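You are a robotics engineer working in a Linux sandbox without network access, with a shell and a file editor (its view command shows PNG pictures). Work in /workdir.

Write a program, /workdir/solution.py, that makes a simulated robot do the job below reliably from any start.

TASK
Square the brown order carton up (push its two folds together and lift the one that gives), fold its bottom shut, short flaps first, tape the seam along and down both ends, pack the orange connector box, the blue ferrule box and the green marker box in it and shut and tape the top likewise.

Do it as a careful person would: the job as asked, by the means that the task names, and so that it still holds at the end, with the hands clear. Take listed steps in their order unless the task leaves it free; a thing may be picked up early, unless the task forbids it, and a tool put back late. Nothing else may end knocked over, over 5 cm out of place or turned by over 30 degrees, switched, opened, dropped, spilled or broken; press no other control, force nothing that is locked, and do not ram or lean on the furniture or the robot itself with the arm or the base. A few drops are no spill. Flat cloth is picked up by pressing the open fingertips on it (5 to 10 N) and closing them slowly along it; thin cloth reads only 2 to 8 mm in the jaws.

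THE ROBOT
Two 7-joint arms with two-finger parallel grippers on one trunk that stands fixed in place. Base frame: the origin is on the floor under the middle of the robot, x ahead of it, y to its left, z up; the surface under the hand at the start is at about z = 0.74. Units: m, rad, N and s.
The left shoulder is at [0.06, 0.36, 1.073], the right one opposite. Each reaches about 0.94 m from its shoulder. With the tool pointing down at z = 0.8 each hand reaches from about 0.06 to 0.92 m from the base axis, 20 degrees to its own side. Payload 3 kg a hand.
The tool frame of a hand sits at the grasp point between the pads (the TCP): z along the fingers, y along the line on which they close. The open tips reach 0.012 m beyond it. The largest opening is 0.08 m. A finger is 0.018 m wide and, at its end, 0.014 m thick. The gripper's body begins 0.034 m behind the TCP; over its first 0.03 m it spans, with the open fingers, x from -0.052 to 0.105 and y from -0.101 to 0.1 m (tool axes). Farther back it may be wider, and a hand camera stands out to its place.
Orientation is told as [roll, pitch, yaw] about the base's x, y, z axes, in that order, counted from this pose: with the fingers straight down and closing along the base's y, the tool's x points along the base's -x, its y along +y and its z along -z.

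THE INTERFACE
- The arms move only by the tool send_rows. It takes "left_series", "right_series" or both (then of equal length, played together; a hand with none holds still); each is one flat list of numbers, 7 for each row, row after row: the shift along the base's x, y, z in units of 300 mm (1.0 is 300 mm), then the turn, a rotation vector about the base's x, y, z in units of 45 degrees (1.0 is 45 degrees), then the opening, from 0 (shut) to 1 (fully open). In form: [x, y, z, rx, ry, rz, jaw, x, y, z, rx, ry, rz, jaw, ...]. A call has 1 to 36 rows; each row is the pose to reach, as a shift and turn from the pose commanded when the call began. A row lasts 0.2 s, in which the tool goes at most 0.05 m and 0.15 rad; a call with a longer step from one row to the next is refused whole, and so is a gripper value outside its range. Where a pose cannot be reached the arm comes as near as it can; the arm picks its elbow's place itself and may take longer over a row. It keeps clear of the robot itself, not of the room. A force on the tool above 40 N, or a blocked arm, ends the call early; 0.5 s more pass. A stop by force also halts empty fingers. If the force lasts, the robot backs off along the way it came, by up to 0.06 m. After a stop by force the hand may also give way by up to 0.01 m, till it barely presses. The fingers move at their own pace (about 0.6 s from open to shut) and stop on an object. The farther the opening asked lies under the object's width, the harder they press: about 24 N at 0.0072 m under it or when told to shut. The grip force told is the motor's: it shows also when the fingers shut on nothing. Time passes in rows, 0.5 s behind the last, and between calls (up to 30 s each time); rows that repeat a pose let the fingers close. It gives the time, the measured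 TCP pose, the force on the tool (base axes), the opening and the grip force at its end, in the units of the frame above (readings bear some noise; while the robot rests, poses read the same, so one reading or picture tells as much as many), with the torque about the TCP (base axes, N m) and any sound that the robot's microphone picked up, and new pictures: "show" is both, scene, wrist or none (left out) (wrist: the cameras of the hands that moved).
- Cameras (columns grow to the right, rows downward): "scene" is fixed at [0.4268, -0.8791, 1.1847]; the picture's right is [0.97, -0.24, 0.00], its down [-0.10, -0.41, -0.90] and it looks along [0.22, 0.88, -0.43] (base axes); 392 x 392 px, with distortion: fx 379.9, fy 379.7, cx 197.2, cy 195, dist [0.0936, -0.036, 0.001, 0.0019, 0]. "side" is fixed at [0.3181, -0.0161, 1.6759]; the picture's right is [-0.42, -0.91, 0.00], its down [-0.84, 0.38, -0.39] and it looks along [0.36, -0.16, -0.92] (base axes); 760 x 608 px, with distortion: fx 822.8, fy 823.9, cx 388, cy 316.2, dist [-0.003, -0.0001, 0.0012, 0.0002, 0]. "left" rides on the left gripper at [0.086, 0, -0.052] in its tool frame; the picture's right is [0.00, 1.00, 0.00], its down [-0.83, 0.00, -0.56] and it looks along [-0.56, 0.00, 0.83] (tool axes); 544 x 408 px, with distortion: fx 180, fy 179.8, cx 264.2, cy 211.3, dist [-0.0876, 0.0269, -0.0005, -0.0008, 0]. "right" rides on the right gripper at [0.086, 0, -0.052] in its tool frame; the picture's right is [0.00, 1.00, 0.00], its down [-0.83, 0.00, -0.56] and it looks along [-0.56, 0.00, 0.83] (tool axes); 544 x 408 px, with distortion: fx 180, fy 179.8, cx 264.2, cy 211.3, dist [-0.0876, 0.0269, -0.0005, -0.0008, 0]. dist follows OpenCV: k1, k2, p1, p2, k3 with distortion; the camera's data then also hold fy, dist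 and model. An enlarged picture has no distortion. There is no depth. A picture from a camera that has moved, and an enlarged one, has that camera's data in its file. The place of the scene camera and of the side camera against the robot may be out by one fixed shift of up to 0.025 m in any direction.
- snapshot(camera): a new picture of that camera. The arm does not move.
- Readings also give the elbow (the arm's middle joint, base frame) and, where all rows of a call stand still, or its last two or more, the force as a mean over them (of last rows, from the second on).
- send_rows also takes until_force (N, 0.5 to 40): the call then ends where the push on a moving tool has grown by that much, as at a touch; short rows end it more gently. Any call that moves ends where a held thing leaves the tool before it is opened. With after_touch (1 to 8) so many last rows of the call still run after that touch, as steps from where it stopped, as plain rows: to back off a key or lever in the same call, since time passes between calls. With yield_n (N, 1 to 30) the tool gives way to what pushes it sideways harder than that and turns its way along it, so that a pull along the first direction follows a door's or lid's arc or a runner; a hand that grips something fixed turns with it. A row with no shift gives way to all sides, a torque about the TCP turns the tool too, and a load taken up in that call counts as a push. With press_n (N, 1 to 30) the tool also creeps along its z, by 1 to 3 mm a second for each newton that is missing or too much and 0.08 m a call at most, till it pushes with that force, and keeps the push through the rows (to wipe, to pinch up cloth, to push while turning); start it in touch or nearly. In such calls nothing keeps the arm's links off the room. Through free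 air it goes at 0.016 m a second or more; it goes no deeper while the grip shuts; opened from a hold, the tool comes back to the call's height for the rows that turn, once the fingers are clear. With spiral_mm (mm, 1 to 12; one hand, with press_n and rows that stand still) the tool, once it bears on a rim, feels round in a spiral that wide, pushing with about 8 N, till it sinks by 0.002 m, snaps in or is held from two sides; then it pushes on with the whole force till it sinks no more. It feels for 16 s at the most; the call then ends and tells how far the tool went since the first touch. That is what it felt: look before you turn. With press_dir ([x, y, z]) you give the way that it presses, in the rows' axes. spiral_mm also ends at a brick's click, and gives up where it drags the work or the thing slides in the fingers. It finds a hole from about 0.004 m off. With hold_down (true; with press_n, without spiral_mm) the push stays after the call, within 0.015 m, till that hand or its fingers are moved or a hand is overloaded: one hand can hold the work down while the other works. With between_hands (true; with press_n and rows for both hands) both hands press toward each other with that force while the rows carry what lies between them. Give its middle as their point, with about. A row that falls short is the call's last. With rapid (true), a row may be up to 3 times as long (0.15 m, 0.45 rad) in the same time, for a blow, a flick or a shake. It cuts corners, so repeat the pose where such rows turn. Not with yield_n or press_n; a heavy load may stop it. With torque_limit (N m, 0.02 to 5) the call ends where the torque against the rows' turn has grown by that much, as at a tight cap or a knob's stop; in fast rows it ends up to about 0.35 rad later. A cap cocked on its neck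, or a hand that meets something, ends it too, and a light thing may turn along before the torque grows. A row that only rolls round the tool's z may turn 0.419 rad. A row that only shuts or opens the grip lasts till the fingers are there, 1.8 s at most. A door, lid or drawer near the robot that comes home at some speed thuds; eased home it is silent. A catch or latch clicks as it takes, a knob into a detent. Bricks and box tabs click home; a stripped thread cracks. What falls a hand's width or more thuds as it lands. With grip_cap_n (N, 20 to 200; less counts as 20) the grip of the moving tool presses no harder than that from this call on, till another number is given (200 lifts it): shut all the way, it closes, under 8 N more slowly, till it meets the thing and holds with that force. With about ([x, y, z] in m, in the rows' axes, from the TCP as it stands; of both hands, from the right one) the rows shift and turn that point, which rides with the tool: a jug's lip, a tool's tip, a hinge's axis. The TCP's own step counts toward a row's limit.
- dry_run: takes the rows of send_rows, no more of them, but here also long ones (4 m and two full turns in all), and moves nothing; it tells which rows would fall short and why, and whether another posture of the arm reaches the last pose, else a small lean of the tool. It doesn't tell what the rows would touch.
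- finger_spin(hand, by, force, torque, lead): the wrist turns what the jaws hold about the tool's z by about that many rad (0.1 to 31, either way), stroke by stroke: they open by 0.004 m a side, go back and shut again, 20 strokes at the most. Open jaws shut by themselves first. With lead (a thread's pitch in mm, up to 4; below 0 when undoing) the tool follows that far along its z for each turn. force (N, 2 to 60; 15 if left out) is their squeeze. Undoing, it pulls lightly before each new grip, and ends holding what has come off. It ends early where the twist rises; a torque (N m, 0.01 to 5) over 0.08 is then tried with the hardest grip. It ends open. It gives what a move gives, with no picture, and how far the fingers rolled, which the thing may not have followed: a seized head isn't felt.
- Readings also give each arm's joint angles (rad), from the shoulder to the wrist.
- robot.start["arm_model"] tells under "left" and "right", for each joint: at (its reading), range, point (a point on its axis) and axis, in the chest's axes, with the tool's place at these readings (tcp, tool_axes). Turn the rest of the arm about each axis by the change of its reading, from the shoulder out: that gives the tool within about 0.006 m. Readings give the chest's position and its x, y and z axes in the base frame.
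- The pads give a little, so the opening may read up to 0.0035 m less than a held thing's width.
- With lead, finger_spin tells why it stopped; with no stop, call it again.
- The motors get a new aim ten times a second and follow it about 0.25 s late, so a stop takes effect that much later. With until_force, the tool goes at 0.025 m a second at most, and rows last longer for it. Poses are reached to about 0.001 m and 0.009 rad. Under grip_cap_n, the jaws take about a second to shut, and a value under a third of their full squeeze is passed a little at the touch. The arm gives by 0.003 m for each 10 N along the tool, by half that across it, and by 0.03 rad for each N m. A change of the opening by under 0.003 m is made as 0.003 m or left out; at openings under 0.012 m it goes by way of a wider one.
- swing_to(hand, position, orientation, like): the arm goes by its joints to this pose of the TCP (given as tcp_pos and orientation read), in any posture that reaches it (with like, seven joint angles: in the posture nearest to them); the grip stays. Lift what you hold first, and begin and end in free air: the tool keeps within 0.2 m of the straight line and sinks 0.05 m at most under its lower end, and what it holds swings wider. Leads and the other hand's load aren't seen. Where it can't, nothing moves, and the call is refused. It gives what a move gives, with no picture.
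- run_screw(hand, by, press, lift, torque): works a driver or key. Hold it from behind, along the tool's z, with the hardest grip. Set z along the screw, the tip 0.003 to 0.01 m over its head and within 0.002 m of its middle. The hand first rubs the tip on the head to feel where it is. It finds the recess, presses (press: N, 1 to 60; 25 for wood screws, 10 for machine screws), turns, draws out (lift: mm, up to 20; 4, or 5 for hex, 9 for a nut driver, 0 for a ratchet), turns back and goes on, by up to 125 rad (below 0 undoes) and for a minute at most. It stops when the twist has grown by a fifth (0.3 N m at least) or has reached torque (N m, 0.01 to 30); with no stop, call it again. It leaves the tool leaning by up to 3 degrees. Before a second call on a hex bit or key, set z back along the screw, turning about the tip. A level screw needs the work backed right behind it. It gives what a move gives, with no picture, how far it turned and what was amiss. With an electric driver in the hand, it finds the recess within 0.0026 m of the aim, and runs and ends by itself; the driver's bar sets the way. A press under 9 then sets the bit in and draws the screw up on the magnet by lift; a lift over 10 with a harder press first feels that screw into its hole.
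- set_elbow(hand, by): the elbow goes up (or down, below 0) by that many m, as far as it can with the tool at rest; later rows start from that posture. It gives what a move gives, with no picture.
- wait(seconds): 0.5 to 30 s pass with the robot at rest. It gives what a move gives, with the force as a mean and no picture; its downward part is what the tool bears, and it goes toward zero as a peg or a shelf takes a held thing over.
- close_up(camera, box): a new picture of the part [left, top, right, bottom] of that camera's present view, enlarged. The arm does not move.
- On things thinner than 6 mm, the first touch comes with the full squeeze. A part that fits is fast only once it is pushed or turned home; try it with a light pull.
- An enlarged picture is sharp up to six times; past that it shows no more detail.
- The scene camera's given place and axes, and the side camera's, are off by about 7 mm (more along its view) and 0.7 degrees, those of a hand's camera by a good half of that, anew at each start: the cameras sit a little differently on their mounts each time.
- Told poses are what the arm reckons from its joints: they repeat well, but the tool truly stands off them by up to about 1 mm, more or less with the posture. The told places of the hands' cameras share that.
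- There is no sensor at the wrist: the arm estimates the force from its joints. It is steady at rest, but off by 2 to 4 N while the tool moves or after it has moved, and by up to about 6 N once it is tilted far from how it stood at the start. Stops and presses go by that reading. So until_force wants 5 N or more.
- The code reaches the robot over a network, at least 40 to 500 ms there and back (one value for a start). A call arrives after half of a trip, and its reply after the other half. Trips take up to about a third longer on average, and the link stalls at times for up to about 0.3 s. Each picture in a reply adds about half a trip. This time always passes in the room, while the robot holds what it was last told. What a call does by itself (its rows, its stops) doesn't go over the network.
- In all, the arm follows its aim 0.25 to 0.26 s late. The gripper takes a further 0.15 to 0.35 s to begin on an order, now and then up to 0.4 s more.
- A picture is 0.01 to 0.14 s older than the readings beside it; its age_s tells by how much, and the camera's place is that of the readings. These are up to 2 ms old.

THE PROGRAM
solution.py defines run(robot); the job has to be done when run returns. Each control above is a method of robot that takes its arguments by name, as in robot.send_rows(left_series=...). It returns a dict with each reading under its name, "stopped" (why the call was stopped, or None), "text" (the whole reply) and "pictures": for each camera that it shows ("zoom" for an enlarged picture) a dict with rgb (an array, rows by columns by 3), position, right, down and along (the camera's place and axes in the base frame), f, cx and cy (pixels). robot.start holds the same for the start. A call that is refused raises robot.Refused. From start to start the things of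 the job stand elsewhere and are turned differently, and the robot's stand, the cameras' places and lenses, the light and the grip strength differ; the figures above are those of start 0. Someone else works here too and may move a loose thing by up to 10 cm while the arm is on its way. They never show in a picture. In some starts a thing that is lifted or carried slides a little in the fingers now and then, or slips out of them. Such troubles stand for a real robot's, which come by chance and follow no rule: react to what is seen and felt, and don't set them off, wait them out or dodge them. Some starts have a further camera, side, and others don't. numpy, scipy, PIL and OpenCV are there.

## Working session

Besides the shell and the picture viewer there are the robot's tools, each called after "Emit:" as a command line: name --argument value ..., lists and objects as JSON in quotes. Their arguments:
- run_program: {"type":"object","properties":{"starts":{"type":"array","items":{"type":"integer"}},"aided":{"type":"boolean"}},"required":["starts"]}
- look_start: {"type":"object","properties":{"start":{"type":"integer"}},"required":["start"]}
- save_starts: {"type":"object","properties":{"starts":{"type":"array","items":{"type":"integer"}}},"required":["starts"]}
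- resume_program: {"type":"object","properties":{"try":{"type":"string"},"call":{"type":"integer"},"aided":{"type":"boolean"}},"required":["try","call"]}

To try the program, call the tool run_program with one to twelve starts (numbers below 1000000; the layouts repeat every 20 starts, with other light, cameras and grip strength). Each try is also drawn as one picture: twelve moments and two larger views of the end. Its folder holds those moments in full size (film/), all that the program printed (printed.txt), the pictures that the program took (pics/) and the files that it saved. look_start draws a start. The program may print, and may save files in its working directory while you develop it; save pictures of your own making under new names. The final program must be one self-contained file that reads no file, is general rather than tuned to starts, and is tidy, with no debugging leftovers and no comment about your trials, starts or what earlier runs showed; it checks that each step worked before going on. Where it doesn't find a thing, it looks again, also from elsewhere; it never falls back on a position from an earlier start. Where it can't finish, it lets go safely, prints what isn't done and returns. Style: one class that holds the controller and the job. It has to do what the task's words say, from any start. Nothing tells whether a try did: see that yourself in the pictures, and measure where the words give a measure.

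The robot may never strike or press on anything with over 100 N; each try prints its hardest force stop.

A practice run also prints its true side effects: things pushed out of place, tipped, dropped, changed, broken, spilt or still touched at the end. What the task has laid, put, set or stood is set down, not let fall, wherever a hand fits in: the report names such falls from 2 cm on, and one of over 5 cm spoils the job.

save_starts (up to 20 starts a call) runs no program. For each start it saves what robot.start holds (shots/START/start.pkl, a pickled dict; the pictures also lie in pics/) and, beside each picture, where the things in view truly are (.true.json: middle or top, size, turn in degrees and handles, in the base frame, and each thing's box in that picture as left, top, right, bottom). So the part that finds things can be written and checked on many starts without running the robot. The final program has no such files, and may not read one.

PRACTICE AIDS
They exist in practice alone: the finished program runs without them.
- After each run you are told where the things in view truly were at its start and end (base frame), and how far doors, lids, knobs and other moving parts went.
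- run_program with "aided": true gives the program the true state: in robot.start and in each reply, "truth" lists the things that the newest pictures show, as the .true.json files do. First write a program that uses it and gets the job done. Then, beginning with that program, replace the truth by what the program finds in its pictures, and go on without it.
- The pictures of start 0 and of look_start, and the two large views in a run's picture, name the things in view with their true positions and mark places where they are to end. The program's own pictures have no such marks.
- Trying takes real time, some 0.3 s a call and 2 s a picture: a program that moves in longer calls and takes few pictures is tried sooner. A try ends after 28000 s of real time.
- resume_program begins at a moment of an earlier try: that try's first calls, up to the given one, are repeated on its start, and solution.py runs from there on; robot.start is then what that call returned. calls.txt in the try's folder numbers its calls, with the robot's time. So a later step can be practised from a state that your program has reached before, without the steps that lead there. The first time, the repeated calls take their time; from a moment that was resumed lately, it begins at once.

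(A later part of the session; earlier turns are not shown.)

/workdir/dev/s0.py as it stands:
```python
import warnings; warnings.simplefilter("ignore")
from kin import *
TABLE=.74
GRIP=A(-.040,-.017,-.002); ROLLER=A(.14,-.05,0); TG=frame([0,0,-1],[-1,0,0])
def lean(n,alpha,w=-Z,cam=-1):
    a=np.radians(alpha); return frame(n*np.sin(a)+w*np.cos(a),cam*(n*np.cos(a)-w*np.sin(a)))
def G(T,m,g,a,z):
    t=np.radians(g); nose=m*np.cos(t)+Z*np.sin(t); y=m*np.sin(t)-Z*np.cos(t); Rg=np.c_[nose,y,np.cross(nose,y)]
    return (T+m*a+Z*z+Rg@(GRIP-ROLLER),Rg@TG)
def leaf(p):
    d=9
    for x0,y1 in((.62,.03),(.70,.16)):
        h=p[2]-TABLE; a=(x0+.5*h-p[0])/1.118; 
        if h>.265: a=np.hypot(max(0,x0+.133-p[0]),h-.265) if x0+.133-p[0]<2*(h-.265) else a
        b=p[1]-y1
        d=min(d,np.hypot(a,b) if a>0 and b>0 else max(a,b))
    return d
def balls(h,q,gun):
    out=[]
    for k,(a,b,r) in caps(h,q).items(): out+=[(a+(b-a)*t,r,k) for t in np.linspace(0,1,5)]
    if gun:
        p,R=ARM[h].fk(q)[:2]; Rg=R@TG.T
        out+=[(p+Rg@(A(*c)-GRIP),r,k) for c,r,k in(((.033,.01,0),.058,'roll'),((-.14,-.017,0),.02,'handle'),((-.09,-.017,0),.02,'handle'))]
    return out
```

```bash
cd /workdir; cat dev/p9.py
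```

```text
TABLE=.74
HS=('left','right')
def wrap(a,m=360): return (a+m/2)%m-m/2
def lean(n,alpha,w=-Z,cam=-1):
    "fingers along w, tipped by alpha toward n; cam=-1: camera on the side away from n"
    a=np.radians(alpha); return frame(n*np.sin(a)+w*np.cos(a),cam*(n*np.cos(a)-w*np.sin(a)))
def edge(p,R,side=-1): return (p-R@A(.009*side,0,.012),R)
class Job(Bot):
    def look(s,n=None,cam='scene'):
        n0=s.n; W=('carton left wall','carton right wall','carton back wall')
        for c in[cam]+[c for c in('side','scene','left','right') if c!=cam]:
            s.snap(c,n if c==cam else None)
            if '/mock/' in os.getcwd() or all(s.truth.get(k,{'n':-1})['n']>=n0 for k in W): break
        print('   ',n,s.angles(),[s.truth[k]['centre'] for k in W if k in s.truth])
    def expect(s,x,y,th=None):
        if '/mock/' in os.getcwd():
            s.truth['carton']=dict(s.truth['carton'],centre=[x,y,.742],yaw=-90)
            if th: s.truth['carton left wall']=dict(s.truth['carton left wall'],now=th)
    def park(s):
        for name,x in(('green marker box',.80),('orange connector box',.715),('blue ferrule box',.63)):
            for _ in range(4):
                t=s.truth[name]; h=t['size'][2]; yaw=wrap(t['yaw']+60,180)-60
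                p=A(*t['centre'][:2],TABLE+h-.014); q=A(x,.32,p[2]+.001)
                s.go('left',(p+Z*.07,down(yaw),1)); s.snap('left'); t=s.truth[name]; yaw=wrap(t['yaw']+60,180)-60; p=A(*t['centre'][:2],p[2])
                s.go('left',(p+Z*.07,down(yaw),1),(p,None,1),(p,None,0))
                if s.last['left_grip_width']<.02: s.go('left',(p+Z*.15,None,1)); s.snap('left'); continue
                try: s.go('left',(p+Z*.05,None),(q+Z*.05,down(-90)),(q+Z*.01,None),(q,None),(q,None,1),(q+Z*.07,None)); break
                except Slip: s.go('left',(s.p['left']+Z*.1,None,1)); s.snap('left')
    def drag(s,x,y):
        c=s.truth['carton']; yaw=c['yaw']; C=A(*c['centre'][:2],TABLE)+rz(yaw)@A(.08,0,0); goal=A(x,y,TABLE); turn=wrap(-90-yaw)
        def pose(k,z):
            d=rz(yaw+turn*k)@A(.15,0,0); m=C+(goal-C)*k+Z*(z+.012)
            return (m-d,lean(A(0,-1,0),0),0),(m+d,lean(A(0,1,0),0),0)
        def both(*ks,**kw): ps=[pose(*k) for k in ks]; s.go2([p[0] for p in ps],[p[1] for p in ps],**kw)
        both((0,.08)); both((0,.02)); both((0,.012),(0,.007),step=.004); s.st('press')
        both((.5,.007),(1,.007),step=.012); s.st('dragged'); both((1,.06)); s.look('a0'); s.expect(x,y+.08)
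    def square(s):
        c=s.truth['carton']; O=A(*c['centre'][:2],TABLE); Rc=rz(c['yaw']); u=Rc[:,0]
        def PL(a,z,t): return edge(O+u*a+Z*z,lean(u,t))
        def PR(a,z,t): return edge(O+u*a+Z*z,lean(-u,t))
        def arc(th,d,dz,t): a=np.radians(th); return PR(.11+.16*np.cos(a)-d,.003+.16*np.sin(a)-dz,t)
        s.go2([PL(-.125,.06,0)+(1,)],[PR(.285,.06,0)+(1,)])
        s.go2([PL(-.12,.015,8),PL(-.12,.0037,8)+(None,3)],[PR(.28,.015,8),PR(.28,.008,8)+(None,3)],step=.03)
        s.go2([PL(-.105,.0037,8)],[PR(.263,.008,8)],step=.003); s.st('sq')
        s.go('right',arc(8,.007,0,8),arc(15,.005,.001,8),arc(25,.002,.002,8),arc(35,0,.003,8),arc(45,-.002,.004,8),step=0.01); s.st('th45')
        s.go2([PL(-.108,.009,20)+(None,5),PL(-.110,.014,35)+(None,4),PL(-.110,.014,35)+(None,4)],[arc(60,-.003,.005,0)+(None,5),arc(75,-.004,.006,-8)+(None,4),arc(88,-.005,.006,-17)+(None,4)]); s.st('88'); s.look('a1')
        s.go('left',PL(-.20,.04,35),PL(-.30,.16,20))
        s.go('right',arc(100,-.005,.005,-17),arc(115,-.005,.005,-17),arc(126,-.005,.005,-17),step=.012); s.st('124'); s.look()
        s.go('right',arc(115,-.012,.001,-17),arc(100,-.012,.001,-17),arc(85,-.012,.001,-17),arc(70,-.012,.001,-10),arc(60,-.03,-.04,0),step=0.015); s.look('a2'); s.expect(.47,.08,70)

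    def carry(s,M,way,step=.02,astep=.1,**kw):
        "way: list of (shift, rotation) of the middle M from now"
        rows=[];p,R=np.zeros(3),np.eye(3)
        for p1,R1 in way:
            d=rv(R1@R.T); n=max(1,int(np.ceil(max(np.linalg.norm(p1-p)/step,np.linalg.norm(d)/astep))))
            rows+=[(p+(p1-p)*i/n,Rot.from_rotvec(d*i/n).as_matrix()@R) for i in range(1,n+1)]; p,R=p1,R1
        a={h+'_series':[float(x) for p,R in rows for x in(*(p/.3),*(rv(R)/(np.pi/4)),s.j[h])] for h in HS}
        if '/mock/' in os.getcwd():
            return s.rows({h:[(M+p+R@(s.p[h]-M),R@s.R[h],s.j[h]) for p,R in rows] for h in HS})
        r=s.take(s.r.send_rows(**a,about=[float(x) for x in M-s.pos('right')],**kw)); s.n+=1
        if r['stopped']: print('  stop',r['stopped'])
        for h in HS: s.sync(h)
    def wall(s,k): return A(*s.truth['carton %s wall'%k]['centre'])
    def tube(s):
        l,r,b=s.wall('left'),s.wall('right'),s.wall('back'); C=(l+r)/2; u=unit((r-l)*A(1,1,0)); w=unit((b-C)*A(1,1,0)); return C,u,w
    def fake(s,C,u,w):
        if '/mock/' in os.getcwd():
            for k,p in(('left',C-u*.112),('right',C+u*.112),('back',C+w*.082)): s.truth['carton %s wall'%k]=dict(s.truth['carton %s wall'%k],centre=list(p))
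    def tip(s):
        s.fake(A(.47,.03,.817),A(0,-1,0),Z)
        C,u,_=s.tube(); M=A(C[0],C[1],TABLE+.09); r0=45
        def pose(M,half,roll,u=u,al=77):
            w=rot(u,roll)@-Z
            return [edge(M-n*half,lean(n,al,w,1),1)+(1,) for n in(u,-u)]
        def both(*ks,**kw): ps=[pose(*k) for k in ks]; s.go2([p[0] for p in ps],[p[1] for p in ps],**kw)
        s.go2([(M-u*.22+Z*.16,down(0))],[(M+u*.22+Z*.16,down(0))])
        both((M+Z*.06,.19,50,u,60)); both((M,.16,r0)); both((M,.135,r0),step=.015); both((M,.110,r0),step=.005); s.st('squeeze'); s.look('b0')
        G=A(.5,.06,TABLE+.1315); D=G-M
        s.carry(M,[(Z*.04,rot(u,0)),(Z*.08,rot(u,-30)),(D/2+Z*.06,rot(u,-60)),(D+Z*.02,rot(u,-90)),(D+Z*.004,rot(u,-90))],step=.02,astep=.1,between_hands=True,press_n=15); s.st('turned'); s.look('b1')
        both((G,.109,r0-90),(G,.125,r0-90),step=.003); s.look('b2'); both((G,.17,r0-90),(G+Z*.1,.21,0,u,50)); s.look('b3'); s.fake(G,u,A(.92,-.38,0))
    def shorts(s):
        s.free(); C,u,w=s.tube(); C[2]=TABLE+.177
        def P(n,a,r,beta=12,off=.010):
            a=np.radians(a); b=np.radians(beta); z=n*np.sin(b)-Z*np.cos(b); R=frame(z,A(-1,0,0)-u*(u@A(-1,0,0))); y=R[:,1]*np.sign(R[:,1]@n)
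            tip=C-n*.112+n*(r*np.sin(a)-off*np.cos(a))+Z*(r*np.cos(a)+off*np.sin(a))
            return (tip-y*.047-z*.004,R,1)
        def both(*ks,**kw): s.go2([P(u,*k) for k in ks],[P(-u,*k) for k in ks],**kw)
        both((-30,.1),(-15,.06)); both((0,.06),(30,.058),(60,.05),(90,.045),(110,.042),(130,.04,6),(150,.037,3),(160,.035,0),(168,.035,0),step=.008); s.st('o168'); s.look('d0','side')
        both((140,.035,3),(100,.04,8),(70,.04),(30,.05),(0,.11),step=.015); s.look('d1','side')
    def free(s):
        for h in HS: s.sync(h)
    def turn(s):
        s.free(); C,u,w=s.tube(); yaw=np.degrees(np.arctan2(u[1],u[0])); P=C+w*.082; P[2]=TABLE+.261-.018
        s.go2([(A(.47,.3,1.1),None)],[(A(.45,-.3,1.1),down(0))]); s.swing('left',A(.5,.2,1.1),down(-45),like=[0,0,0,2.3,0,.9,-.8]); print(s.q('left'))
        s.go('left',(P+Z*.06,down(yaw),.6),(P,None),(P,None,0)); s.st('pinch')
        G=A(.5,.07,C[2]); turn=-yaw
        s.go('left',(P+Z*.003,None),*[(C+(G-C)*k+rz(turn*k)@(P-C)+Z*.003,down(yaw+turn*k)) for k in(.25,.5,.75,1)],astep=.1)
        s.go('left',(s.p['left']-Z*.003,None),(None,None,.6),(s.p['left']+Z*.06,None),(A(.5,.25,1.06),None)); s.look('c1','side'); s.fake(G,A(1,0,0),A(0,1,0))
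    def longs(s,top=.181):
        C,u,w=s.tube(); C[2]=TABLE+top; w=np.cross(Z,u); w*=-np.sign(w[1])
        def P(n,a,r,off=.0135):
            a=np.radians(a); R=lean(n,40)
            return (C-n*.082+n*(r*np.sin(a)-off*np.cos(a))+Z*(r*np.cos(a)+off*np.sin(a))-R[:,2]*.003,R,1)
        def both(*ks,**kw): s.go2([P(w,*k) for k in ks],[P(-w,*k) for k in ks],**kw)
        both((-40,.11),(-20,.06)); both((0,.06),(20,.06),(40,.058),(60,.056),(75,.055),(90,.055),step=.01); s.st('long'); s.look('f0','side')
        both((60,.056),(30,.06),(0,.12),step=.02); s.look('f1','side')
    def G(s,g,a,z):
        t=np.radians(g); m=s.m; nose=m*np.cos(t)+Z*np.sin(t); y=m*np.sin(t)-Z*np.cos(t); Rg=np.c_[nose,y,np.cross(nose,y)]
        return (s.T+m*a+Z*z+Rg@(GRIP-ROLLER),Rg@TG)
    def see(s,n):
        s.st(n); p=s.r.start['pictures']
        s.snap('scene',n,boxfor(p['scene'],cube(s.T,A(.17,.08,.12)))); print('   ',s.angles(),s.wall('back'),[k for k in s.truth if 'tape' in k])
    def fetch(s):
        at=A(.5,-.42,1.0)
        for _ in range(4):
            s.go('right',(A(.5,-.3,1.08),down(180*0),.6),(at,None)); s.snap('right')
            g=s.truth.get('blue tape gun',dict(centre=[.55,-.5,.77],yaw=0)); pg=A(*g['centre']); Rg=rz(g['yaw'])
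            s.go('right',(pg+Rg@GRIP+Z*.08,Rg@TG),(pg+Rg@GRIP,Rg@TG),(None,None,0)); s.st('gun','right'); s.gun=getattr(s,'gun',(pg,Rg))
            try:
                s.go('right',(s.p['right']+Z*.04,None),step=.025); p,R2=s.G(-75,-.16,.03)
                s.go('right',(A(.58,-.3,.82),None),(A(.6,-.27,1.0),None),(p+A(0,-.2,0),R2),(p,R2),s.G(-75,-.15,-.06),step=.04,astep=.12); return
            except Slip: at=s.p['right']*A(1,1,0)+Z*1.05; s.go('right',(at,None,.6))
    def hold(s,top):
        C,u,w=s.tube(); s.T=A(C[0],C[1],TABLE+top); s.m=m=u*-np.sign(u[0]); R=lean(-m,25,cam=1)
        def L(a,z,j): return (s.T+m*a+Z*(z+.014),R,j)
        s.L=L
        s.go('right',(A(.5,-.3,1.05),down(0))); s.go('left',L(.08,.09,1),L(.08,.045,1)); s.go('left',L(.08,.02,.85),L(.08,.005,.7),L(.08,-.003,.6),step=.006); s.see('h0')
    def heard(s,w): return any(w in l for l in s.last['text'].split('\n') if l.startswith('heard'))
    def tape(s,tag):
        L=s.L; s.fetch()
        def mv(*ks,step=.005,astep=.08,log=True):
            s.go('right',*[s.G(*k) for k in ks],step=step,astep=astep); e=rv(s.ori('right')@s.R['right'].T)[1]
            if log: s.st('%s rot%.1f'%(ks[-1],np.degrees(e)),'right')
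        mv((-75,-.13,-.06),step=.01,log=False)
        for deep in(-.119,-.115,-.109,-.102):
            mv((-75,deep,-.06),step=.003); mv((-75,-.120,-.055),(-75,-.120,-.035))
            if s.heard('rip') or '/mock/' in os.getcwd(): break
            mv((-75,-.13,-.04),(-75,-.13,-.06),step=.01,log=False)
        mv((-75,-.121,-.012),(-75,-.126,0),(-74,-.122,.011),(-72,-.112,.015),(-70,-.104,.0105)); mv((-70,-.07,.0105),step=.008); mv((-70,-.01,.0105),step=.008)
        Rl=lean(A(0,-1,0),45)
        s.go('left',L(.09,.05,.6),(s.T+A(-.08,.14,.1),Rl),(s.T+A(0,.09,.04),Rl,0))
        s.go('left',(s.T+A(0,.075,.022),Rl),(s.T+A(0,.075,.009),Rl),step=.005); s.st('left','left')
        mv((-70,.105,.0105),step=.008); mv((-80,.116,.014),(-110,.125,.011),(-140,.129,0),(-155,.127,-.008),astep=.12)
        mv((-155,.122,-.016),(-155,.122,-.06)); mv((-140,.122,-.06),(-130,.123,-.06),astep=.05); print('cut',s.heard('snap'))
        mv((-130,.15,-.06),step=.01,log=False); mv((-100,.17,.04),step=.03,astep=.12,log=False); s.go('left',(s.T+A(0,.12,.06),None),(A(.5,.3,1.1),down(-45),1))
        pg,Rg=s.gun
        s.go('right',(A(.4,-.22,1.08),None),(A(.5,-.35,.95),Rg@TG),(pg+Rg@GRIP+Z*.04,None),astep=.12); s.go('right',(pg+Rg@GRIP+Z*.002,None),step=.01); s.st('back','right')
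        s.go('right',(None,None,.6),(s.p['right']+Z*.1,None),(A(.5,-.3,1.1),down(0),1)); s.look(tag+'0','side'); s.look(tag+'1'); print(s.truth['blue tape gun'])
    def grasp(s,M,u,half,roll,al=77):
        w=rot(u,roll)@-Z
        return [edge(M-n*half,lean(n,al,w,1),1)+(1,) for n in(u,-u)]
    def over(s):
        C,u,_=s.tube(); u=u*np.sign(u[0]); n=np.cross(u,Z)
        def both(*ks,**kw): ps=[s.grasp(k[0],n,*k[1:]) for k in ks]; s.go2([p[0] for p in ps],[p[1] for p in ps],**kw)
        M=A(C[0],C[1],TABLE+.125)
        s.go2([(M-n*.2+Z*.16,down(0))],[(M+n*.2+Z*.16,down(0))])
        both((M+Z*.05,.16,50,60),(M,.13,45),(M,.105,45)); both((M,.081,45),step=.005); s.st('squeeze')
        D=Z*(.1145-.125)
        s.carry(M,[(Z*.03,rot(n,0)),(Z*.06,rot(n,-30)),(Z*.05,rot(n,-60)),(D+Z*.02,rot(n,-90)),(D+Z*.004,rot(n,-90))],between_hands=True,press_n=12); s.st('turned'); G=M+D
        both((G,.080,-45),(G,.1,-45),step=.004); s.free(); s.look('m0')
        M=G-u*.012+Z*.015
        both((G+Z*.02,.11,-45),(M+Z*.02,.11,90),(M,.10,90)); both((M,.081,90),step=.005); s.st('squeeze')
        G=A(.5,.07,TABLE+.184-.125+.012)+u*.015; D=G-M
        s.carry(M,[(Z*.03,rot(n,0)),(Z*.05,rot(n,-30)),(D/2+Z*.06,rot(n,-60)),(D+Z*.02,rot(n,-90)),(D+Z*.004,rot(n,-90))],between_hands=True,press_n=12); s.st('turned')
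        both((G,.080,0),(G,.1,0),step=.004); s.free(); both((G,.13,0),(G+Z*.16,.2,0,50)); s.look('m1'); s.fake(A(.5,.07,.79),u,n)
    def reset(s):
        s.go2([(A(.47,.3,1.1),None)],[(A(.47,-.25,1.1),None)])
        s.swing('left',A(.5,.27,1.1),down(-90),like=[0,0,0,2.3,0,.9,-1.4]); s.swing('right',A(.5,-.15,1.1),down(90),like=[0,0,0,2.3,0,.9,1.4])
    def axes(s,z):
        C,u,_=s.tube(); u=u*np.sign(u[0]); C[2]=TABLE+z; return C,u,np.cross(Z,u)
    def splay(s):
        C,u,v=s.axes(.104)
        def P(n,a,r,off=.0125,half=.082,dz=0):
            a=np.radians(a); R=lean(n,15)
            return (C+Z*dz-n*half+n*(r*np.sin(a)+off*np.cos(a))+Z*(r*np.cos(a)-off*np.sin(a)),R,1)
        def both(*ks,**kw): s.go2([P(-v,*k) for k in ks],[P(v,*k) for k in ks],**kw)
        both((0,.125,.028),(0,.066,.028)); both((0,.066),(-20,.065),(-45,.06),(-70,.058),(-92,.058),step=.01); s.st('splay'); both((-60,.06),(-30,.08),(0,.14),step=.02); s.look('n0','side')
        def both(*ks,**kw): s.go2([P(-u,*k,half=.112,dz=-.004) for k in ks],[P(u,*k,half=.112,dz=-.004) for k in ks],**kw)
        s.go2([(C+u*.1+v*.15+Z*.16,P(-u,0,0)[1]@rot(Z,30),1)],[(C-u*.1-v*.15+Z*.16,P(u,0,0)[1],1)])
        both((0,.13,.028),(0,.066,.028)); both((0,.066,.0125),(-20,.065,.0125),(-45,.06,.0125),(-70,.058,.0125),(-92,.058,.0125),step=.01); s.st('splay'); both((-60,.06,.0125),(-30,.08,.0125),(0,.14,.0125),step=.02)
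        s.go2([(A(.62,.25,1.02),down(-135)),(A(.65,.3,1.),down(-90))],[(A(.45,-.3,1.05),down(0))]); s.look('n1','side')
    def pack(s):
        for name,gam,ut,zt in(('green marker box',30,.06,.049),('blue ferrule box',-25,-.05,.053),('orange connector box',0,.003,.054)):
            C,u,v=s.axes(0)
            for _ in range(3):
                t=s.truth[name]; p=A(*t['centre'][:2],TABLE+t['size'][2]-.002)
                s.go('left',(p+Z*.1,down(-90),1)); s.snap('left'); t=s.truth[name]; p=A(*t['centre'][:2],p[2]); d=rz(wrap(t['yaw']-90,180)+90)@A(1,0,0); R=lean(d,17,cam=1)
                s.go('left',(p+Z*.05,R,.85),(p,None),(None,None,0)); s.st(name,'left')
                R=rot(v,-gam)@lean(v,17,cam=1); q=C+u*ut+v*.005+Z*zt
                try:
                    s.go('left',(p+Z*.05,None),(A(p[0],p[1]-.03,TABLE+.22),None),(q*A(1,1,0)+Z*(TABLE+.22),R),(q+Z*.04,None))
                    s.go('left',(q+Z*.02,None),step=.008); s.st('-20','left'); s.go('left',(q,None),step=.005); s.st('put','left'); s.snap('scene','p'+name[0],boxfor(s.r.start['pictures']['scene'],cube(C+Z*.12,A(.2,.1,.12)))); break
                except Slip: s.go('left',(s.p['left']*A(1,1,0)+Z*1.05,None,1)); s.snap('left')
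            s.go('left',(None,None,s.last['left_grip_width']/.08+.13)); s.go('left',(q-R[:,2]*.02,None),(q+Z*.18,None),(A(.62,.25,1.),down(-90),1),step=.03); s.look('q'+name[0],'side'); print(s.truth[name]['centre'],s.truth[name]['yaw'])
    def close(s):
        C,u,v=s.axes(.100)
        def P(n,a,r,beta=12,off=.010):
            a=np.radians(a); b=np.radians(beta); z=n*np.sin(b)-Z*np.cos(b); R=frame(z,v*-(n@u)); y=R[:,1]*np.sign(R[:,1]@n)
            tip=C-n*.112+n*(r*np.sin(a)-off*np.cos(a))+Z*(r*np.cos(a)+off*np.sin(a))
            return (tip-y*.047-z*.004,R,1)
        def both(*ks,**kw): s.go2([P(-u,*k) for k in ks],[P(u,*k) for k in ks],**kw)
        both((-40,.15),(-62,.10)); both((-55,.075),(-40,.066),(-20,.062),(0,.06),(30,.058),(60,.05),(90,.045),(110,.043),(125,.042),step=.008); s.st('125'); s.look('r0','side')
        both((100,.04),(70,.045),(30,.05),(0,.12),step=.015); s.look('r1','side')
        C=C+Z*.004; R=frame(-Z,v)
        def Q(n,a,r,off=.0135):
            a=np.radians(a); R=lean(n,40)
            return (C-n*.082+n*(r*np.sin(a)-off*np.cos(a))+Z*(r*np.cos(a)+off*np.sin(a))-R[:,2]*.003,R,1)
        up=[(-72,.062),(-45,.06),(-20,.06),(0,.06),(20,.06),(40,.058),(60,.056)]
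        s.go2([(C+v*.045+Z*.12,R,1),(C+v*.045+Z*.06,R,1)],[(C-v*.2-u*.1+Z*.14,None),Q(v,-50,.15),Q(v,-75,.11)])
        s.go('left',(C+v*.045+Z*.008,R),step=.008); s.st('both'); s.look('r2','side')
        s.go('right',*[Q(v,*k) for k in up],Q(v,72,.055),step=.008); s.st('A'); s.look('r3','side')
        s.go('left',(C+v*.06+Z*.09,None),Q(-v,-50,.15),Q(-v,-75,.11)); s.look('r4','side')
        s.go('left',*[Q(-v,*k) for k in up],Q(-v,72,.055),step=.008); s.go2([Q(-v,90,.055)],[Q(v,90,.055)],step=.008); s.st('B'); s.look('r5','side')
        s.go2([Q(-v,*k) for k in((60,.056),(30,.06),(0,.12))],[Q(v,*k) for k in((60,.056),(30,.06),(0,.12))],step=.02); s.look('r6','side')
GRIP=A(-.044,-.017,-.002); ROLLER=A(.14,-.05,0); TG=frame([0,0,-1],[-1,0,0])
def run(robot):
    b=Job(robot)
    b.park(); b.drag(.47,0); b.square(); b.tip(); b.shorts(); b.turn(); b.longs(); b.hold(.183); b.tape('k'); b.over(); b.reset(); b.splay(); b.pack(); b.close()
```

```bash
cd /workdir; cat dev/mock.py; cat mk.sh; cat dev/replay.py; cat lgs vw
```

```text
"""Kinematics-only stand-in: catches crashes and joint-limit trouble before a real try."""
import warnings; warnings.simplefilter("ignore")
import sys,os,json,glob,runpy,shutil,copy
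sys.path.insert(0,'/workdir/dev')
from kin import *
class Refused(Exception): pass
class Mock:
    Refused=Refused
    def __init__(s,n):
        s.start=pickle.load(open('/workdir/shots/%d/start.pkl'%(n%20),'rb'))
        th={}
        for f in glob.glob('/workdir/shots/%d/pics/*.true.json'%(n%20)):
            for t in json.load(open(f))['things']: th[t['name']]=t
        s.start['truth']=list(th.values()); s.load(s.start); s.pics=s.start['pictures']; s.n=0
    def load(s,r):
        s.r={k:copy.copy(v) for k,v in r.items() if k not in('pictures','truth')}
        s.q={h:np.array(r[h+'_joint angles']) for h in ARM}
        s.pose={h:(np.array(r[h+'_tcp_pos']),Rot.from_euler('xyz',r[h+'_orientation']).as_matrix()@R0) for h in ARM}
    def out(s,dt=0,pics={}):
        s.r['t']+=dt; s.r['text']=''; s.r['stopped']=None; s.n+=1
        for h in ARM:
            p,R=s.pose[h]; s.r[h+'_tcp_pos']=list(p); s.r[h+'_orientation']=list(Rot.from_matrix(R@R0.T).as_euler('xyz')); s.r[h+'_joint angles']=list(s.q[h])
        return dict(s.r,pictures=pics)
    def send_rows(s,dry=False,**kw):
        ser={h:np.array(kw[h+'_series']).reshape(-1,7) for h in ARM if h+'_series' in kw}; n=len(next(iter(ser.values())))
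        if dry: return s.out()
        assert n<=36; base=dict(s.pose); worst={h:(9,0) for h in ser}; near=9
        for i in range(n):
            for h,rows in ser.items():
                r=rows[i]; p=base[h][0]+r[:3]*.3; R=Rot.from_rotvec(r[3:6]*np.pi/4).as_matrix()@base[h][1]
                assert np.linalg.norm(p-s.pose[h][0])<.0501 and np.linalg.norm(rv(R@s.pose[h][1].T))<.1501 and 0<=r[6]<=1,'row too long'
                s.q[h],e=ARM[h].ik(p,R,s.q[h],ns=.1); s.pose[h]=(p,R); s.r[h+"_grip_width"]=max(r[6]*.08,.022)
                m=ARM[h].margin(s.q[h]) if e<1e-3 else -e
                if m<worst[h][0]: worst[h]=(m,i,s.q[h].round(2),p.round(3))
            g=gap(s.q['left'],s.q['right'])
            if g[0]<near: near=g[0]; who=g[1:]
        for h,w in worst.items():
            if w[0]<.15: sys.stdout.write('MOCK call %d %s margin %.2f row %d q %s p %s\n'%(s.n+1,h,*w))
        if near<.015: sys.stdout.write('MOCK call %d arms gap %.3f %s\n'%(s.n+1,near,who))
        return s.out(n*.2+.8)
    def dry_run(s,**kw): return s.out()
    def swing_to(s,hand,position,orientation,like=None):
        R=Rot.from_euler('xyz',orientation).as_matrix()@R0; p=np.array(position)
        q,e=ARM[hand].ik(p,R,np.array(like) if like else s.q[hand],it=100,ns=.1); s.q[hand]=q; s.pose[hand]=(p,R)
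        if e>1e-3: sys.stdout.write('MOCK swing fails\n')
        return s.out(3)
    def set_elbow(s,**kw): return s.out(2)
    def wait(s,seconds): return s.out(seconds)
    def pic(s,c):
        p=dict(s.pics.get(c,s.pics['scene']))
        if c in ARM:
            t,R=s.pose[c]; p.update(position=t+R@CAM,right=R[:,1],down=R@A(-.83,0,-.56),along=R@CAMDIR)
        return p
    def snapshot(s,camera): return s.out(.3,{camera:s.pic(camera)})
    def close_up(s,camera,box): return s.out(.3,{'zoom':s.pic(camera)})
for n in map(int,sys.argv[1:]):
    d='/tmp/mock/0_start%d'%n; shutil.rmtree(d,ignore_errors=True); os.makedirs(d); os.chdir(d)
    m=Mock(n); runpy.run_path('/workdir/solution.py')['run'](m); t=open('log.txt').read() if os.path.exists('log.txt') else ''
    sys.stdout.write('mock %d: calls %d, t %.0f %s\n'%(n,m.n,m.r['t'],t[t.index('Traceback'):] if 'Traceback' in t else ''))
#!/bin/bash
# usage: [R="'012_start18',13"] mk.sh files...
cd /workdir; (cat "$@"; echo "RESUME=(${R})"; cat dev/replay.py) > solution.py; python3 -m py_compile solution.py

import os as _os, pickle as _pk, time as _tm
class _Rec:
    """Development only: records every reply; with RESUME it feeds the recorded ones back first."""
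    def __init__(s,robot):
        s.rb=robot; s.Refused=robot.Refused; s.i=0; s.upto=0
        _os.makedirs('rep',exist_ok=True)
        if RESUME:
            s.src='/workdir/runs/'+RESUME[0]+'/rep/'; s.upto=RESUME[1]
            s.start=s.old(0)
        else:
            s.start=robot.start; s.put(0,('start',robot.start))
    def old(s,i):
        f=_os.path.realpath(s.src+'%d.pkl'%i); _os.symlink(f,'rep/%d.pkl'%i)
        s.name,r=_pk.load(open(f,'rb'))
        if isinstance(r,dict) and 'left_tcp_pos' in r: s.rd=r
        return r
    def put(s,i,r): _pk.dump(r,open('rep/%d.pkl'%i,'wb'))
    def __getattr__(s,name):
        def call(**kw):
            s.i+=1
            if s.i<=s.upto:
                r=s.old(s.i)
                if s.name!=name: raise RuntimeError('replay out of step at %d: %s vs %s'%(s.i,s.name,name))
                if s.i==s.upto:
                    print('======== live from here',s.i)
                    if hasattr(type(s.rb),'load'): s.rb.load(s.rd); s.rb.n=s.i
            else:
                try: r=getattr(s.rb,name)(**kw)
                except s.Refused as e: r=('refused',str(e))
                s.put(s.i,(name,r))
            if isinstance(r,tuple): raise s.Refused(r[1])
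            return r
        return call
_run=run
def run(robot):
    try: _run(_Rec(robot))
    except Exception:
        import traceback; print('Traceback',traceback.format_exc()[-700:])
#!/bin/bash
d=$(ls -d /workdir/runs/$(ls /workdir/runs | tail -1 | cut -d_ -f1)_start${S:-*})
for x in $d; do echo $x; awk '/======== live/{n=0;delete a} {a[n++]=$0} END{for(i=0;i<n;i++)print a[i]}' $x/log.txt | sed 's/e\[0. 0. 0.\]//g; s/w0.0[78].. g.//g; s/kw=[0-9]*//; s/rw=[0-9]*//; s/[a-z]*=-\?0 //g; s/  */ /g; s/\[ /[/g; s/ \]/]/g; s/ t[0-9]*\/[0-9]*//' | sed "${M:-s/ M\[[^]]*\]//g}" | cut -c1-${1:-200} | tail -${2:-200}; done
#!/bin/bash
# vw cols w h glob...
n=$(ls /workdir/runs | tail -1 | cut -d_ -f1); rm -f /workdir/v.png; c=$1;w=$2;h=$3; shift 3; python3 /workdir/m.py /workdir/v.png $c $w $h $(for d in /workdir/runs/${n}_start${S:-*}; do for g in "$@"; do ls $d/$g 2>/dev/null; done; done)
```

```bash
cd /workdir; cat dev/kin.py; cat dev/s3.py | head -70; cat dev/s5.py; cat dev/lay.py; python dev/lay.py | head -30
```

```text
import numpy as np, pickle, glob, sys
sys.path.insert(0,'/workdir/dev')
from scipy.spatial.transform import Rotation as Rot
exec(open('/workdir/dev/base.py').read().split('_print=print')[0])
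S=pickle.load(open('/workdir/shots/18/start.pkl','rb'))
CH=np.array([0,0,1.073])
def rod(a,t):
    K=np.array([[0,-a[2],a[1]],[a[2],0,-a[0]],[-a[1],a[0],0]]); return np.eye(3)+np.sin(t)*K+(1-np.cos(t))*K@K
class Arm:
    def __init__(s,h):
        m=S['arm_model'][h]; s.h=h
        s.q0=np.array(m['at']); s.lim=np.array(m['range']); s.P=np.array(m['point'])+CH; s.ax=np.array([unit(a) for a in m['axis']])
        s.tcp=np.array(m['tcp'])+CH; s.T=np.array(m['tool_axes']).T
    def fk(s,q):
        R=np.eye(3); t=np.zeros(3); P=[];AX=[]
        for i in range(7):
            p=R@s.P[i]+t; a=R@s.ax[i]; P.append(p); AX.append(a)
            Ri=rod(a,q[i]-s.q0[i]); R=Ri@R; t=Ri@(t-p)+p
        return R@s.tcp+t,R@s.T,np.array(P),np.array(AX)
    def ik(s,p,R,q,it=40,ns=0.):
        q=q.copy()
        for k in range(it):
            pp,RR,P,AX=s.fk(q); e=np.r_[p-pp,rv(R@RR.T)*.3]
            if np.abs(e).max()<2e-4 and k>1: break
            J=np.r_[np.cross(AX,pp-P).T,AX.T*.3]
            w=np.ones(7)
            for _ in range(3):
                Jw=J*w; Ji=Jw.T@np.linalg.inv(Jw@Jw.T+1e-4*np.eye(6)); dq=w*(Ji@e)
                if ns:
                    m=np.minimum(q-s.lim[:,0],s.lim[:,1]-q); g=np.sign(s.lim.mean(1)-q)*np.maximum(0,.5-m)
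                    dq+=ns*w*((np.eye(7)-Ji@Jw)@g)
                bad=((q+dq<s.lim[:,0])|(q+dq>s.lim[:,1]))&(w>0)
                if not bad.any(): break
                w[bad]=0
            q=np.clip(q+dq*min(1,.3/max(1e-9,np.abs(dq).max())),s.lim[:,0],s.lim[:,1])
        return q,np.linalg.norm(e)
    def path(s,q,wps,ns=.1):
        out=[];worst=0
        for p1,R1 in wps:
            p,R=s.fk(q)[:2]; d=rv(R1@R.T); n=int(max(np.linalg.norm(p1-p)/.04,np.linalg.norm(d)/.14))+1; worst=0;mm=9
            for i in range(1,n+1):
                q,e=s.ik(p+(p1-p)*i/n,Rot.from_rotvec(d*i/n).as_matrix()@R,q,ns=ns); worst=max(worst,e); mm=min(mm,s.margin(q))
            out.append((q,worst,mm))
        return out
    def margin(s,q): return np.minimum(q-s.lim[:,0],s.lim[:,1]-q).min()
    def sols(s,p,R,n=30,seed=0):
        rng=np.random.default_rng(seed); out=[]
        for i in range(n):
            q,e=s.ik(p,R,rng.uniform(s.lim[:,0],s.lim[:,1])*.6+.4*s.q0,it=80,ns=.3)
            if e<1e-3: out.append(q)
        return sorted(out,key=lambda q:-s.margin(q))
ARM={h:Arm(h) for h in('left','right')}
if __name__=='__main__':
    prev=None
    for i in range(0,40):
        try: n,r=pickle.load(open('/workdir/runs/016_start18/rep/%d.pkl'%i,'rb'))
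        except: break
        if 'left_tcp_pos' not in r: continue
        for h in('left','right'):
            q=np.array(r[h+'_joint angles']); p=np.array(r[h+'_tcp_pos']); R=Rot.from_euler('xyz',r[h+'_orientation']).as_matrix()@R0
            if prev and np.abs(q-prev[h]).max()>.02:
                qq=ARM[h].path(prev[h],[(p,R)])[0][0]
                print(i,h[0],q.round(2),(qq-q).round(2),(ARM[h].fk(q)[0]-p).round(4))
        prev={h:np.array(r[h+'_joint angles']) for h in('left','right')}
def segd(a,b,c,d):
    u=b-a;v=d-c;w=a-c;A_=u@u+1e-12;B=u@v;C=v@v+1e-12;D=u@w;E=v@w;den=A_*C-B*B
    s=np.clip((B*E-C*D)/den,0,1) if den>1e-12 else 0.; t=np.clip((B*s+E)/C,0,1); s=np.clip((B*t-D)/A_,0,1)
    return np.linalg.norm(w+s*u-t*v)
def caps(h,q):
    p,R,P,AX=ARM[h].fk(q); T=lambda *a:p+R@A(*a)
    return {'fore':(P[3],P[4],.07),'wrist':(P[4],P[6]+R[:,2]*-.107,.07),'fl':(T(0,0,-.21),T(0,0,-.11),.055),'body':(T(0,-.08,-.07),T(0,.08,-.07),.035),'cam':(T(.03,0,-.09),T(.095,0,-.06),.02),'fing':(T(0,-.04,0),T(0,.04,0),.012)}
def gap(ql,qr):
    L,Rr=caps('left',ql),caps('right',qr)
    return min((segd(a[0],a[1],b[0],b[1])-a[2]-b[2],i,j) for i,a in L.items() for j,b in Rr.items())
CAM=A(0.086,0,-0.052); CAMDIR=A(-0.56,0,0.83)
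from s0 import *
import itertools, multiprocessing as mp
LEAF={17:(.723,-.205,-90),9:(.777,-.247,-83),3:(.786,-.177,-101),16:(.8,-.28,-90),13:(.823,-.071,-95),10:(.857,-.126,-85)}
def leafd(P,L):
    Q=(P-A(L[0],L[1],TABLE))@rz(L[2]+90); x=np.abs(Q[:,0]); h=Q[:,2]
    t=np.clip(((x-.096)*-.096+h*.265)/(.096**2+.265**2),0,1); d=np.hypot(x-(.096-.096*t),h-.265*t)
    ins=(x<.096-.362*h); d=np.where(ins,-d,d); b=np.abs(Q[:,1])-.21
    return np.where((d>0)&(b>0),np.hypot(d,b),np.maximum(d,b))
GRIP=A(-.039,-.017,0)
def TGf(phi,flip): return frame([np.sin(np.radians(phi)),0,-np.cos(np.radians(phi))],[1 if flip else -1,0,0])
def GG(T,m,g,a,z,tg):
    t=np.radians(g); nose=m*np.cos(t)+Z*np.sin(t); y=m*np.sin(t)-Z*np.cos(t); Rg=np.c_[nose,y,np.cross(nose,y)]
    return (T+m*a+Z*z+Rg@(GRIP-ROLLER),Rg@tg)
def spheres(h,q,tg):
    p,R,P,AX=ARM[h].fk(q); T=lambda *a:p+R@A(*a); Rg=R@tg.T; g=lambda *a:p+Rg@(A(*a)-GRIP)
    S=[(P[3]+(P[4]-P[3])*t,.065) for t in(0,.3,.6)]+[(P[4],.06),(P[4]+AX[5]*.07,.055),(P[4]-AX[5]*.07,.055),(T(0,0,-.26),.05),(T(0,0,-.2),.05),(T(0,0,-.14),.046)]
    S+=[(T(0,y,-.07),.036) for y in(-.072,-.03,.03,.072)]+[(T(.1,0,-.062),.018),(g(.033,.01,0),.058),(g(-.14,-.017,0),.02),(g(-.1,-.017,0),.02)]
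    return np.array([s[0] for s in S]),np.array([s[1] for s in S])
NM=['elb','f1','f2','wr','wr+','wr-','l7a','l7b','fl']+['body']*4+['cam','roll','tail','hand']
def robotd(P,h):
    o=1 if h=='right' else -1
    d1=np.hypot(P[:,0]+.05,P[:,1])-.025
    d2=np.hypot(P[:,0]-.06,P[:,1]-.36*o)-.12
    d3=np.hypot(np.hypot(P[:,0]-.06,P[:,1]+.36*o),np.maximum(0,P[:,2]-1.12))-.09; d3[:3]=9
    return np.minimum(np.minimum(d1,d2),d3)
def ev(a):
    psi,cx,cy,phi,flip,g1,top=a
    m=rz(psi)@A(0,1,0); tg=TGf(phi,flip); T=A(cx,cy,TABLE+top)
    way=[GG(T,m,*k,tg) for k in((g1,-.14,-.045),(g1,-.13,.02),(-65,0,.012),(-65,.1,.012),(-110,.125,.011),(-143,.125,-.008),(-143,.123,-.05),(-128,.14,-.05))]
    best=None; seen=[]
    for q in ARM['right'].sols(*way[3],n=8):
        if any(np.abs(q-o).max()<.7 for o in seen) or abs(q[1])>1.4: continue
        seen.append(q)
        out=ARM['right'].path(q,way[2::-1],ns=.3)[::-1]+ARM['right'].path(q,way[3:],ns=.3)
        mg=min(o[2] for o in out)-10*max(o[1] for o in out)
        if best is None or mg>best[0]: best=(mg,out)
    if best is None: return a,None
    mg,out=best; S=[spheres('right',o[0],tg) for o in out]; P=np.vstack([s[0] for s in S]); r=np.concatenate([s[1] for s in S]); n=len(NM)
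    lc={k:(lambda d:(d.min(),NM[d.argmin()%n]))(leafd(P,L)-r) for k,L in LEAF.items()}
    rb=min((lambda d:(d.min(),NM[d.argmin()]))(robotd(s[0],'right')-s[1]) for s in S)
    return a,(mg,lc,rb,(P[:,2]-r).min()-TABLE,[o[0] for o in out])
if __name__=='__main__':
    G_=[(psi,cx,cy,phi,flip,-60,.108) for psi in(0,25,50,70,90) for cx in(.42,.47,.52) for cy in(0,.08,.16,.24) for phi,flip in((20,0),(25,1))]
    with mp.Pool(2) as p: res=p.map(ev,G_)
    pickle.dump(res,open('s3.pkl','wb'))
    for a,r in res:
        if r and r[0]>.0: print(a[:5],'mg %.2f'%r[0],' '.join('%d:%.0f%s'%(k,v[0]*1000,v[1]) for k,v in r[1].items() if k in(17,3,13)),'rob %.0f%s'%(r[2][0]*1000,r[2][1]),'tb %.0f'%(r[3]*1000))
from s3 import *
import s3
s3.GRIP=GRIP=A(-.042,-.017,0)
def phase(a):
    h,psi,cx,cy,phi,which=a
    m=rz(psi)@A(0,1,0); tg=TGf(phi,0); worst=None
    for top in(.108,.184):
        T=A(cx,cy,TABLE+top)
        ks=((-80,0,.012),(-80,-.105,.012),(-80,-.105,.04)) if which==1 else((-80,0,.012),(-85,.1,.012),(-130,.127,.01),(-166,.127,-.005),(-166,.118,-.056),(-128,.125,-.056))
        way=[GG(T,m,*k,tg) for k in ks]; best=None; seen=[]
        for q in ARM[h].sols(*way[0],n=6):
            if any(np.abs(q-o).max()<.7 for o in seen) or abs(q[1])>1.4 or abs(q[2])>1.6: continue
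            seen.append(q); out=ARM[h].path(q,way,ns=.15)
            S=[spheres(h,o[0],tg) for o in out]; P=np.vstack([s[0] for s in S]); r=np.concatenate([s[1] for s in S])
            rb=min((robotd(s[0],h)-s[1]).min() for s in S); el=min(ARM[h].fk(o[0])[2][3][2] for o in out)
            mg=min(o[2] for o in out)-10*max(0,max(o[1] for o in out)-4e-4)
            sc=min(mg,rb*5,(el-1.0))
            if best is None or sc>best[0]: best=(sc,mg,rb,min((leafd(P,L)-r).min() for L in LEAF.values()))
        if best is None: return a,None
        worst=best if worst is None else tuple(map(min,worst,best))
    return a,worst
if __name__=='__main__':
    h=sys.argv[1]; phi=float(sys.argv[2]); xs=eval(sys.argv[4]); ys=eval(sys.argv[5])
    for psi in eval(sys.argv[3]):
        with mp.Pool(2) as p: res=dict(p.map(phase,[(h,psi,x,y,phi,w) for w in(1,2) for x in xs for y in ys]))
        print('psi',psi,' (score*100/leaf cm)  y=',ys)
        for x in xs: print('  x %.2f '%x+' || '.join(' '.join('%4.0f/%-3.0f'%(r[0]*100,r[3]*100) if r else '   -    ' for r in(res[h,psi,x,y,phi,w] for y in ys)) for w in(1,2)))
import json,glob,pickle,numpy as np
for n in range(20):
    th={}
    for f in glob.glob('/workdir/shots/%d/pics/*.true.json'%n):
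        for t in json.load(open(f))['things']: th[t['name'].replace('brown order ','')]=t
    S=pickle.load(open('/workdir/shots/%d/start.pkl'%n,'rb'))
    o='%2d %s '%(n,'S' if 'side' in S['pictures'] else '-')
    for k,t in th.items():
        if k in('carton',) or 'box' in k or 'gun' in k or 'leaf' in k or 'instr' in k or 'card' in k and 'centre' in t:
            if 'centre' in t: o+='%s(%.2f,%.2f,%d) '%(k[:3],t['centre'][0],t['centre'][1],t['yaw'])
    print(o)
print(list(th))
 0 S car(0.61,-0.17,-64) ora(0.52,0.02,-54) blu(0.56,0.16,-9) gre(0.68,0.17,85) blu(0.52,-0.62,23) 
 1 S car(0.45,-0.21,-78) ora(0.40,-0.02,-126) blu(0.45,0.18,-149) gre(0.68,0.03,113) 
 2 S car(0.40,-0.10,-76) ora(0.33,0.13,107) blu(0.47,0.15,-56) gre(0.67,0.14,-22) blu(0.55,-0.53,33) 
 3 S car(0.38,-0.02,-72) ora(0.37,0.29,-137) blu(0.35,0.17,-137) gre(0.60,0.23,120) car(0.79,-0.18,-101) blu(0.45,-0.42,5) 
 4 S car(0.61,-0.18,-79) ora(0.46,0.03,154) blu(0.75,0.10,93) gre(0.61,0.07,-43) blu(0.59,-0.56,22) 
 5 S car(0.56,-0.11,-116) ora(0.45,0.24,-92) blu(0.39,0.04,10) gre(0.58,0.15,123) blu(0.61,-0.45,12) car(0.92,-0.11,-92) 
 6 S car(0.51,-0.02,-87) ora(0.52,0.33,-110) blu(0.70,0.14,-54) gre(0.49,0.20,-126) blu(0.58,-0.38,28) car(0.93,-0.11,-93) 
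 7 S car(0.48,-0.12,-57) ora(0.61,0.07,-15) blu(0.51,0.27,14) gre(0.65,0.22,77) blu(0.63,-0.52,1) 
 8 S car(0.53,-0.14,-107) ora(0.49,0.18,-32) blu(0.55,0.08,-3) gre(0.69,0.09,-10) blu(0.61,-0.54,22) 
 9 S car(0.44,-0.21,-63) ora(0.32,0.00,57) blu(0.42,-0.01,67) gre(0.57,0.02,128) blu(0.44,-0.59,17) car(0.78,-0.25,-83) 
10 S car(0.42,-0.16,8) ora(0.45,0.20,109) blu(0.42,0.07,-64) gre(0.62,0.14,-21) car(0.86,-0.13,-85) 
11 S car(0.41,-0.17,-93) ora(0.45,0.03,50) blu(0.59,0.02,-14) gre(0.34,0.07,-82) blu(0.61,-0.60,36) 
12 S car(0.53,-0.12,-87) ora(0.43,0.09,-53) blu(0.57,0.07,-179) gre(0.73,0.05,-55) blu(0.56,-0.50,18) 
13 S car(0.48,-0.06,-119) ora(0.30,0.18,-148) blu(0.35,0.31,-150) gre(0.53,0.24,-112) car(0.82,-0.07,-95) blu(0.50,-0.41,7) 
14 S car(0.57,-0.20,-134) ora(0.61,0.02,-108) blu(0.43,0.01,54) gre(0.62,0.17,-179) blu(0.58,-0.56,-12) 
15 S car(0.52,-0.05,-90) ora(0.41,0.20,65) blu(0.59,0.22,89) gre(0.70,0.11,21) 
16 S car(0.48,-0.18,-108) ora(0.31,0.08,-113) blu(0.61,0.02,81) gre(0.47,0.12,180) car(0.80,-0.28,-90) blu(0.42,-0.62,10) 
17 S car(0.39,-0.12,-100) ora(0.45,0.14,-171) blu(0.33,0.22,141) gre(0.65,0.16,18) car(0.72,-0.20,-90) blu(0.45,-0.49,-1) 
18 S car(0.55,-0.19,-91) ora(0.49,0.15,115) blu(0.34,0.10,-116) gre(0.59,0.10,-107) 
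19 S ora(0.40,0.24,95) blu(0.72,0.18,-4) gre(0.57,0.22,36) blu(0.51,-0.33,30) 
['orange connector box', 'carton inside', 'blue ferrule box', 'green marker box', 'carton back bottom flap', 'carton right bottom flap', 'carton left top flap', 'carton back wall', 'carton front top flap', 'carton front bottom flap', 'carton left bottom flap', 'carton right wall', 'blue tape gun', 'carton left wall', 'carton back top flap', 'carton right top flap']
```

```bash
cd /workdir; ls runs/038_start38 runs/038_start38/film | head -80; cat shots/3/pics/*scene*.true.json | head -c 5000
```

```text
runs/038_start38:
a0.pkl
a0.png
a1.pkl
a1.png
a2.pkl
a2.png
abort.pkl
abort.png
b0.pkl
b0.png
b1.pkl
b1.png
b2.pkl
b2.png
b3.pkl
b3.png
c1.pkl
c1.png
calls.txt
d0.pkl
d0.png
d1.pkl
d1.png
f0.pkl
f0.png
f1.pkl
f1.png
film
film.png
g0.pkl
g0.png
g1.pkl
g1.png
g2.pkl
g2.png
g3.pkl
g3.png
g4.pkl
g4.png
h0.pkl
h0.png
k0.pkl
k0.png
k1.pkl
k1.png
log.txt
m0.pkl
m0.png
m1.pkl
m1.png
n0.pkl
n0.png
n1.pkl
n1.png
pb.pkl
pb.png
pg.pkl
pg.png
pics
po.pkl
po.png
printed.txt
qb.pkl
qb.png
qg.pkl
qg.png
qo.pkl
qo.png
rep
solution.py

runs/038_start38/film:
00_0s.png
01_26s.png
02_47s.png
03_73s.png
04_99s.png
05_122s.png
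06_160s.png
{"time_s": 0.0, "things": [{"name": "brown order carton", "centre": [0.379, -0.024, 0.742], "size": [0.22, 0.101, 0.004], "yaw": -72.0, "tilt": 0, "foot_top_z": [0.74, 0.743]}, {"name": "orange connector box", "centre": [0.366, 0.286, 0.76], "size": [0.09, 0.052, 0.04], "yaw": -137.0, "tilt": 0, "foot_top_z": [0.74, 0.78], "box": [58, 196, 107, 243]}, {"name": "brown order carton inside", "top": [0.336, -0.038, 0.823], "size": [0.208, 0.148], "yaw": -72.0}, {"name": "blue ferrule box", "centre": [0.354, 0.166, 0.758], "size": [0.08, 0.05, 0.036], "yaw": -137.0, "tilt": 0, "foot_top_z": [0.74, 0.776], "box": [116, 201, 158, 244]}, {"name": "green marker box", "centre": [0.596, 0.235, 0.756], "size": [0.1, 0.048, 0.032], "yaw": 120.0, "tilt": 0, "foot_top_z": [0.74, 0.772], "box": [83, 108, 132, 148]}, {"name": "carton leaflet", "centre": [0.786, -0.177, 0.873], "size": [0.42, 0.193, 0.265], "yaw": -101.0, "tilt": 0, "foot_top_z": [0.74, 1.005], "box": [183, -5, 370, 98]}, {"name": "brown order carton back top flap", "centre": [0.514, -0.149, 0.751], "handles": [[0.545, -0.139, 0.751]], "moves": "turns", "axis": [-0.3, 0.95, 0.0], "pivot": [0.475, -0.161, 0.751], "now": 0.0, "shut_open": [90.0, 0.0], "box": [221, 123, 317, 181]}, {"name": "brown order carton back wall", "centre": [0.427, -0.177, 0.751], "moves": "turns", "axis": [-0.95, -0.3, 0.0], "pivot": [0.46, -0.281, 0.749], "now": 178.0, "shut_open": [90.0, 0.0], "box": [232, 150, 338, 221]}, {"name": "blue tape gun", "centre": [0.45, -0.421, 0.769], "size": [0.307, 0.125, 0.058], "yaw": 5.0, "tilt": 0, "foot_top_z": [0.74, 0.798], "handles": [[0.359, -0.447, 0.769]], "box": [356, 102, 396, 188]}, {"name": "brown order carton front top flap", "centre": [0.466, 0.003, 0.742], "handles": [[0.497, 0.013, 0.742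]], "moves": "turns", "axis": [0.3, -0.95, 0.0], "pivot": [0.427, -0.009, 0.742], "now": 0.0, "shut_open": [90.0, 0.0], "box": [158, 153, 233, 204]}, {"name": "brown order carton back bottom flap", "centre": [0.34, -0.204, 0.751], "handles": [[0.32, -0.248, 0.751]], "moves": "turns", "axis": [0.3, -0.95, 0.0], "pivot": [0.379, -0.192, 0.751], "now": 0.0, "shut_open": [90.0, 0.0], "box": [251, 189, 354, 253]}, {"name": "brown order carton left top flap", "centre": [0.453, 0.031, 0.748], "handles": [[0.484, 0.041, 0.748]], "moves": "turns", "axis": [-0.3, 0.95, -0.03], "pivot": [0.414, 0.019, 0.748], "now": 0.0, "shut_open": [90.0, 0.0], "box": [158, 154, 232, 205]}, {"name": "brown order carton left wall", "centre": [0.37, 0.005, 0.748], "moves": "turns", "axis": [-0.95, -0.3, 0.0], "pivot": [0.394, -0.072, 0.749], "now": 2.0, "shut_open": [90.0, 0.0], "box": [168, 182, 249, 245]}]}
```

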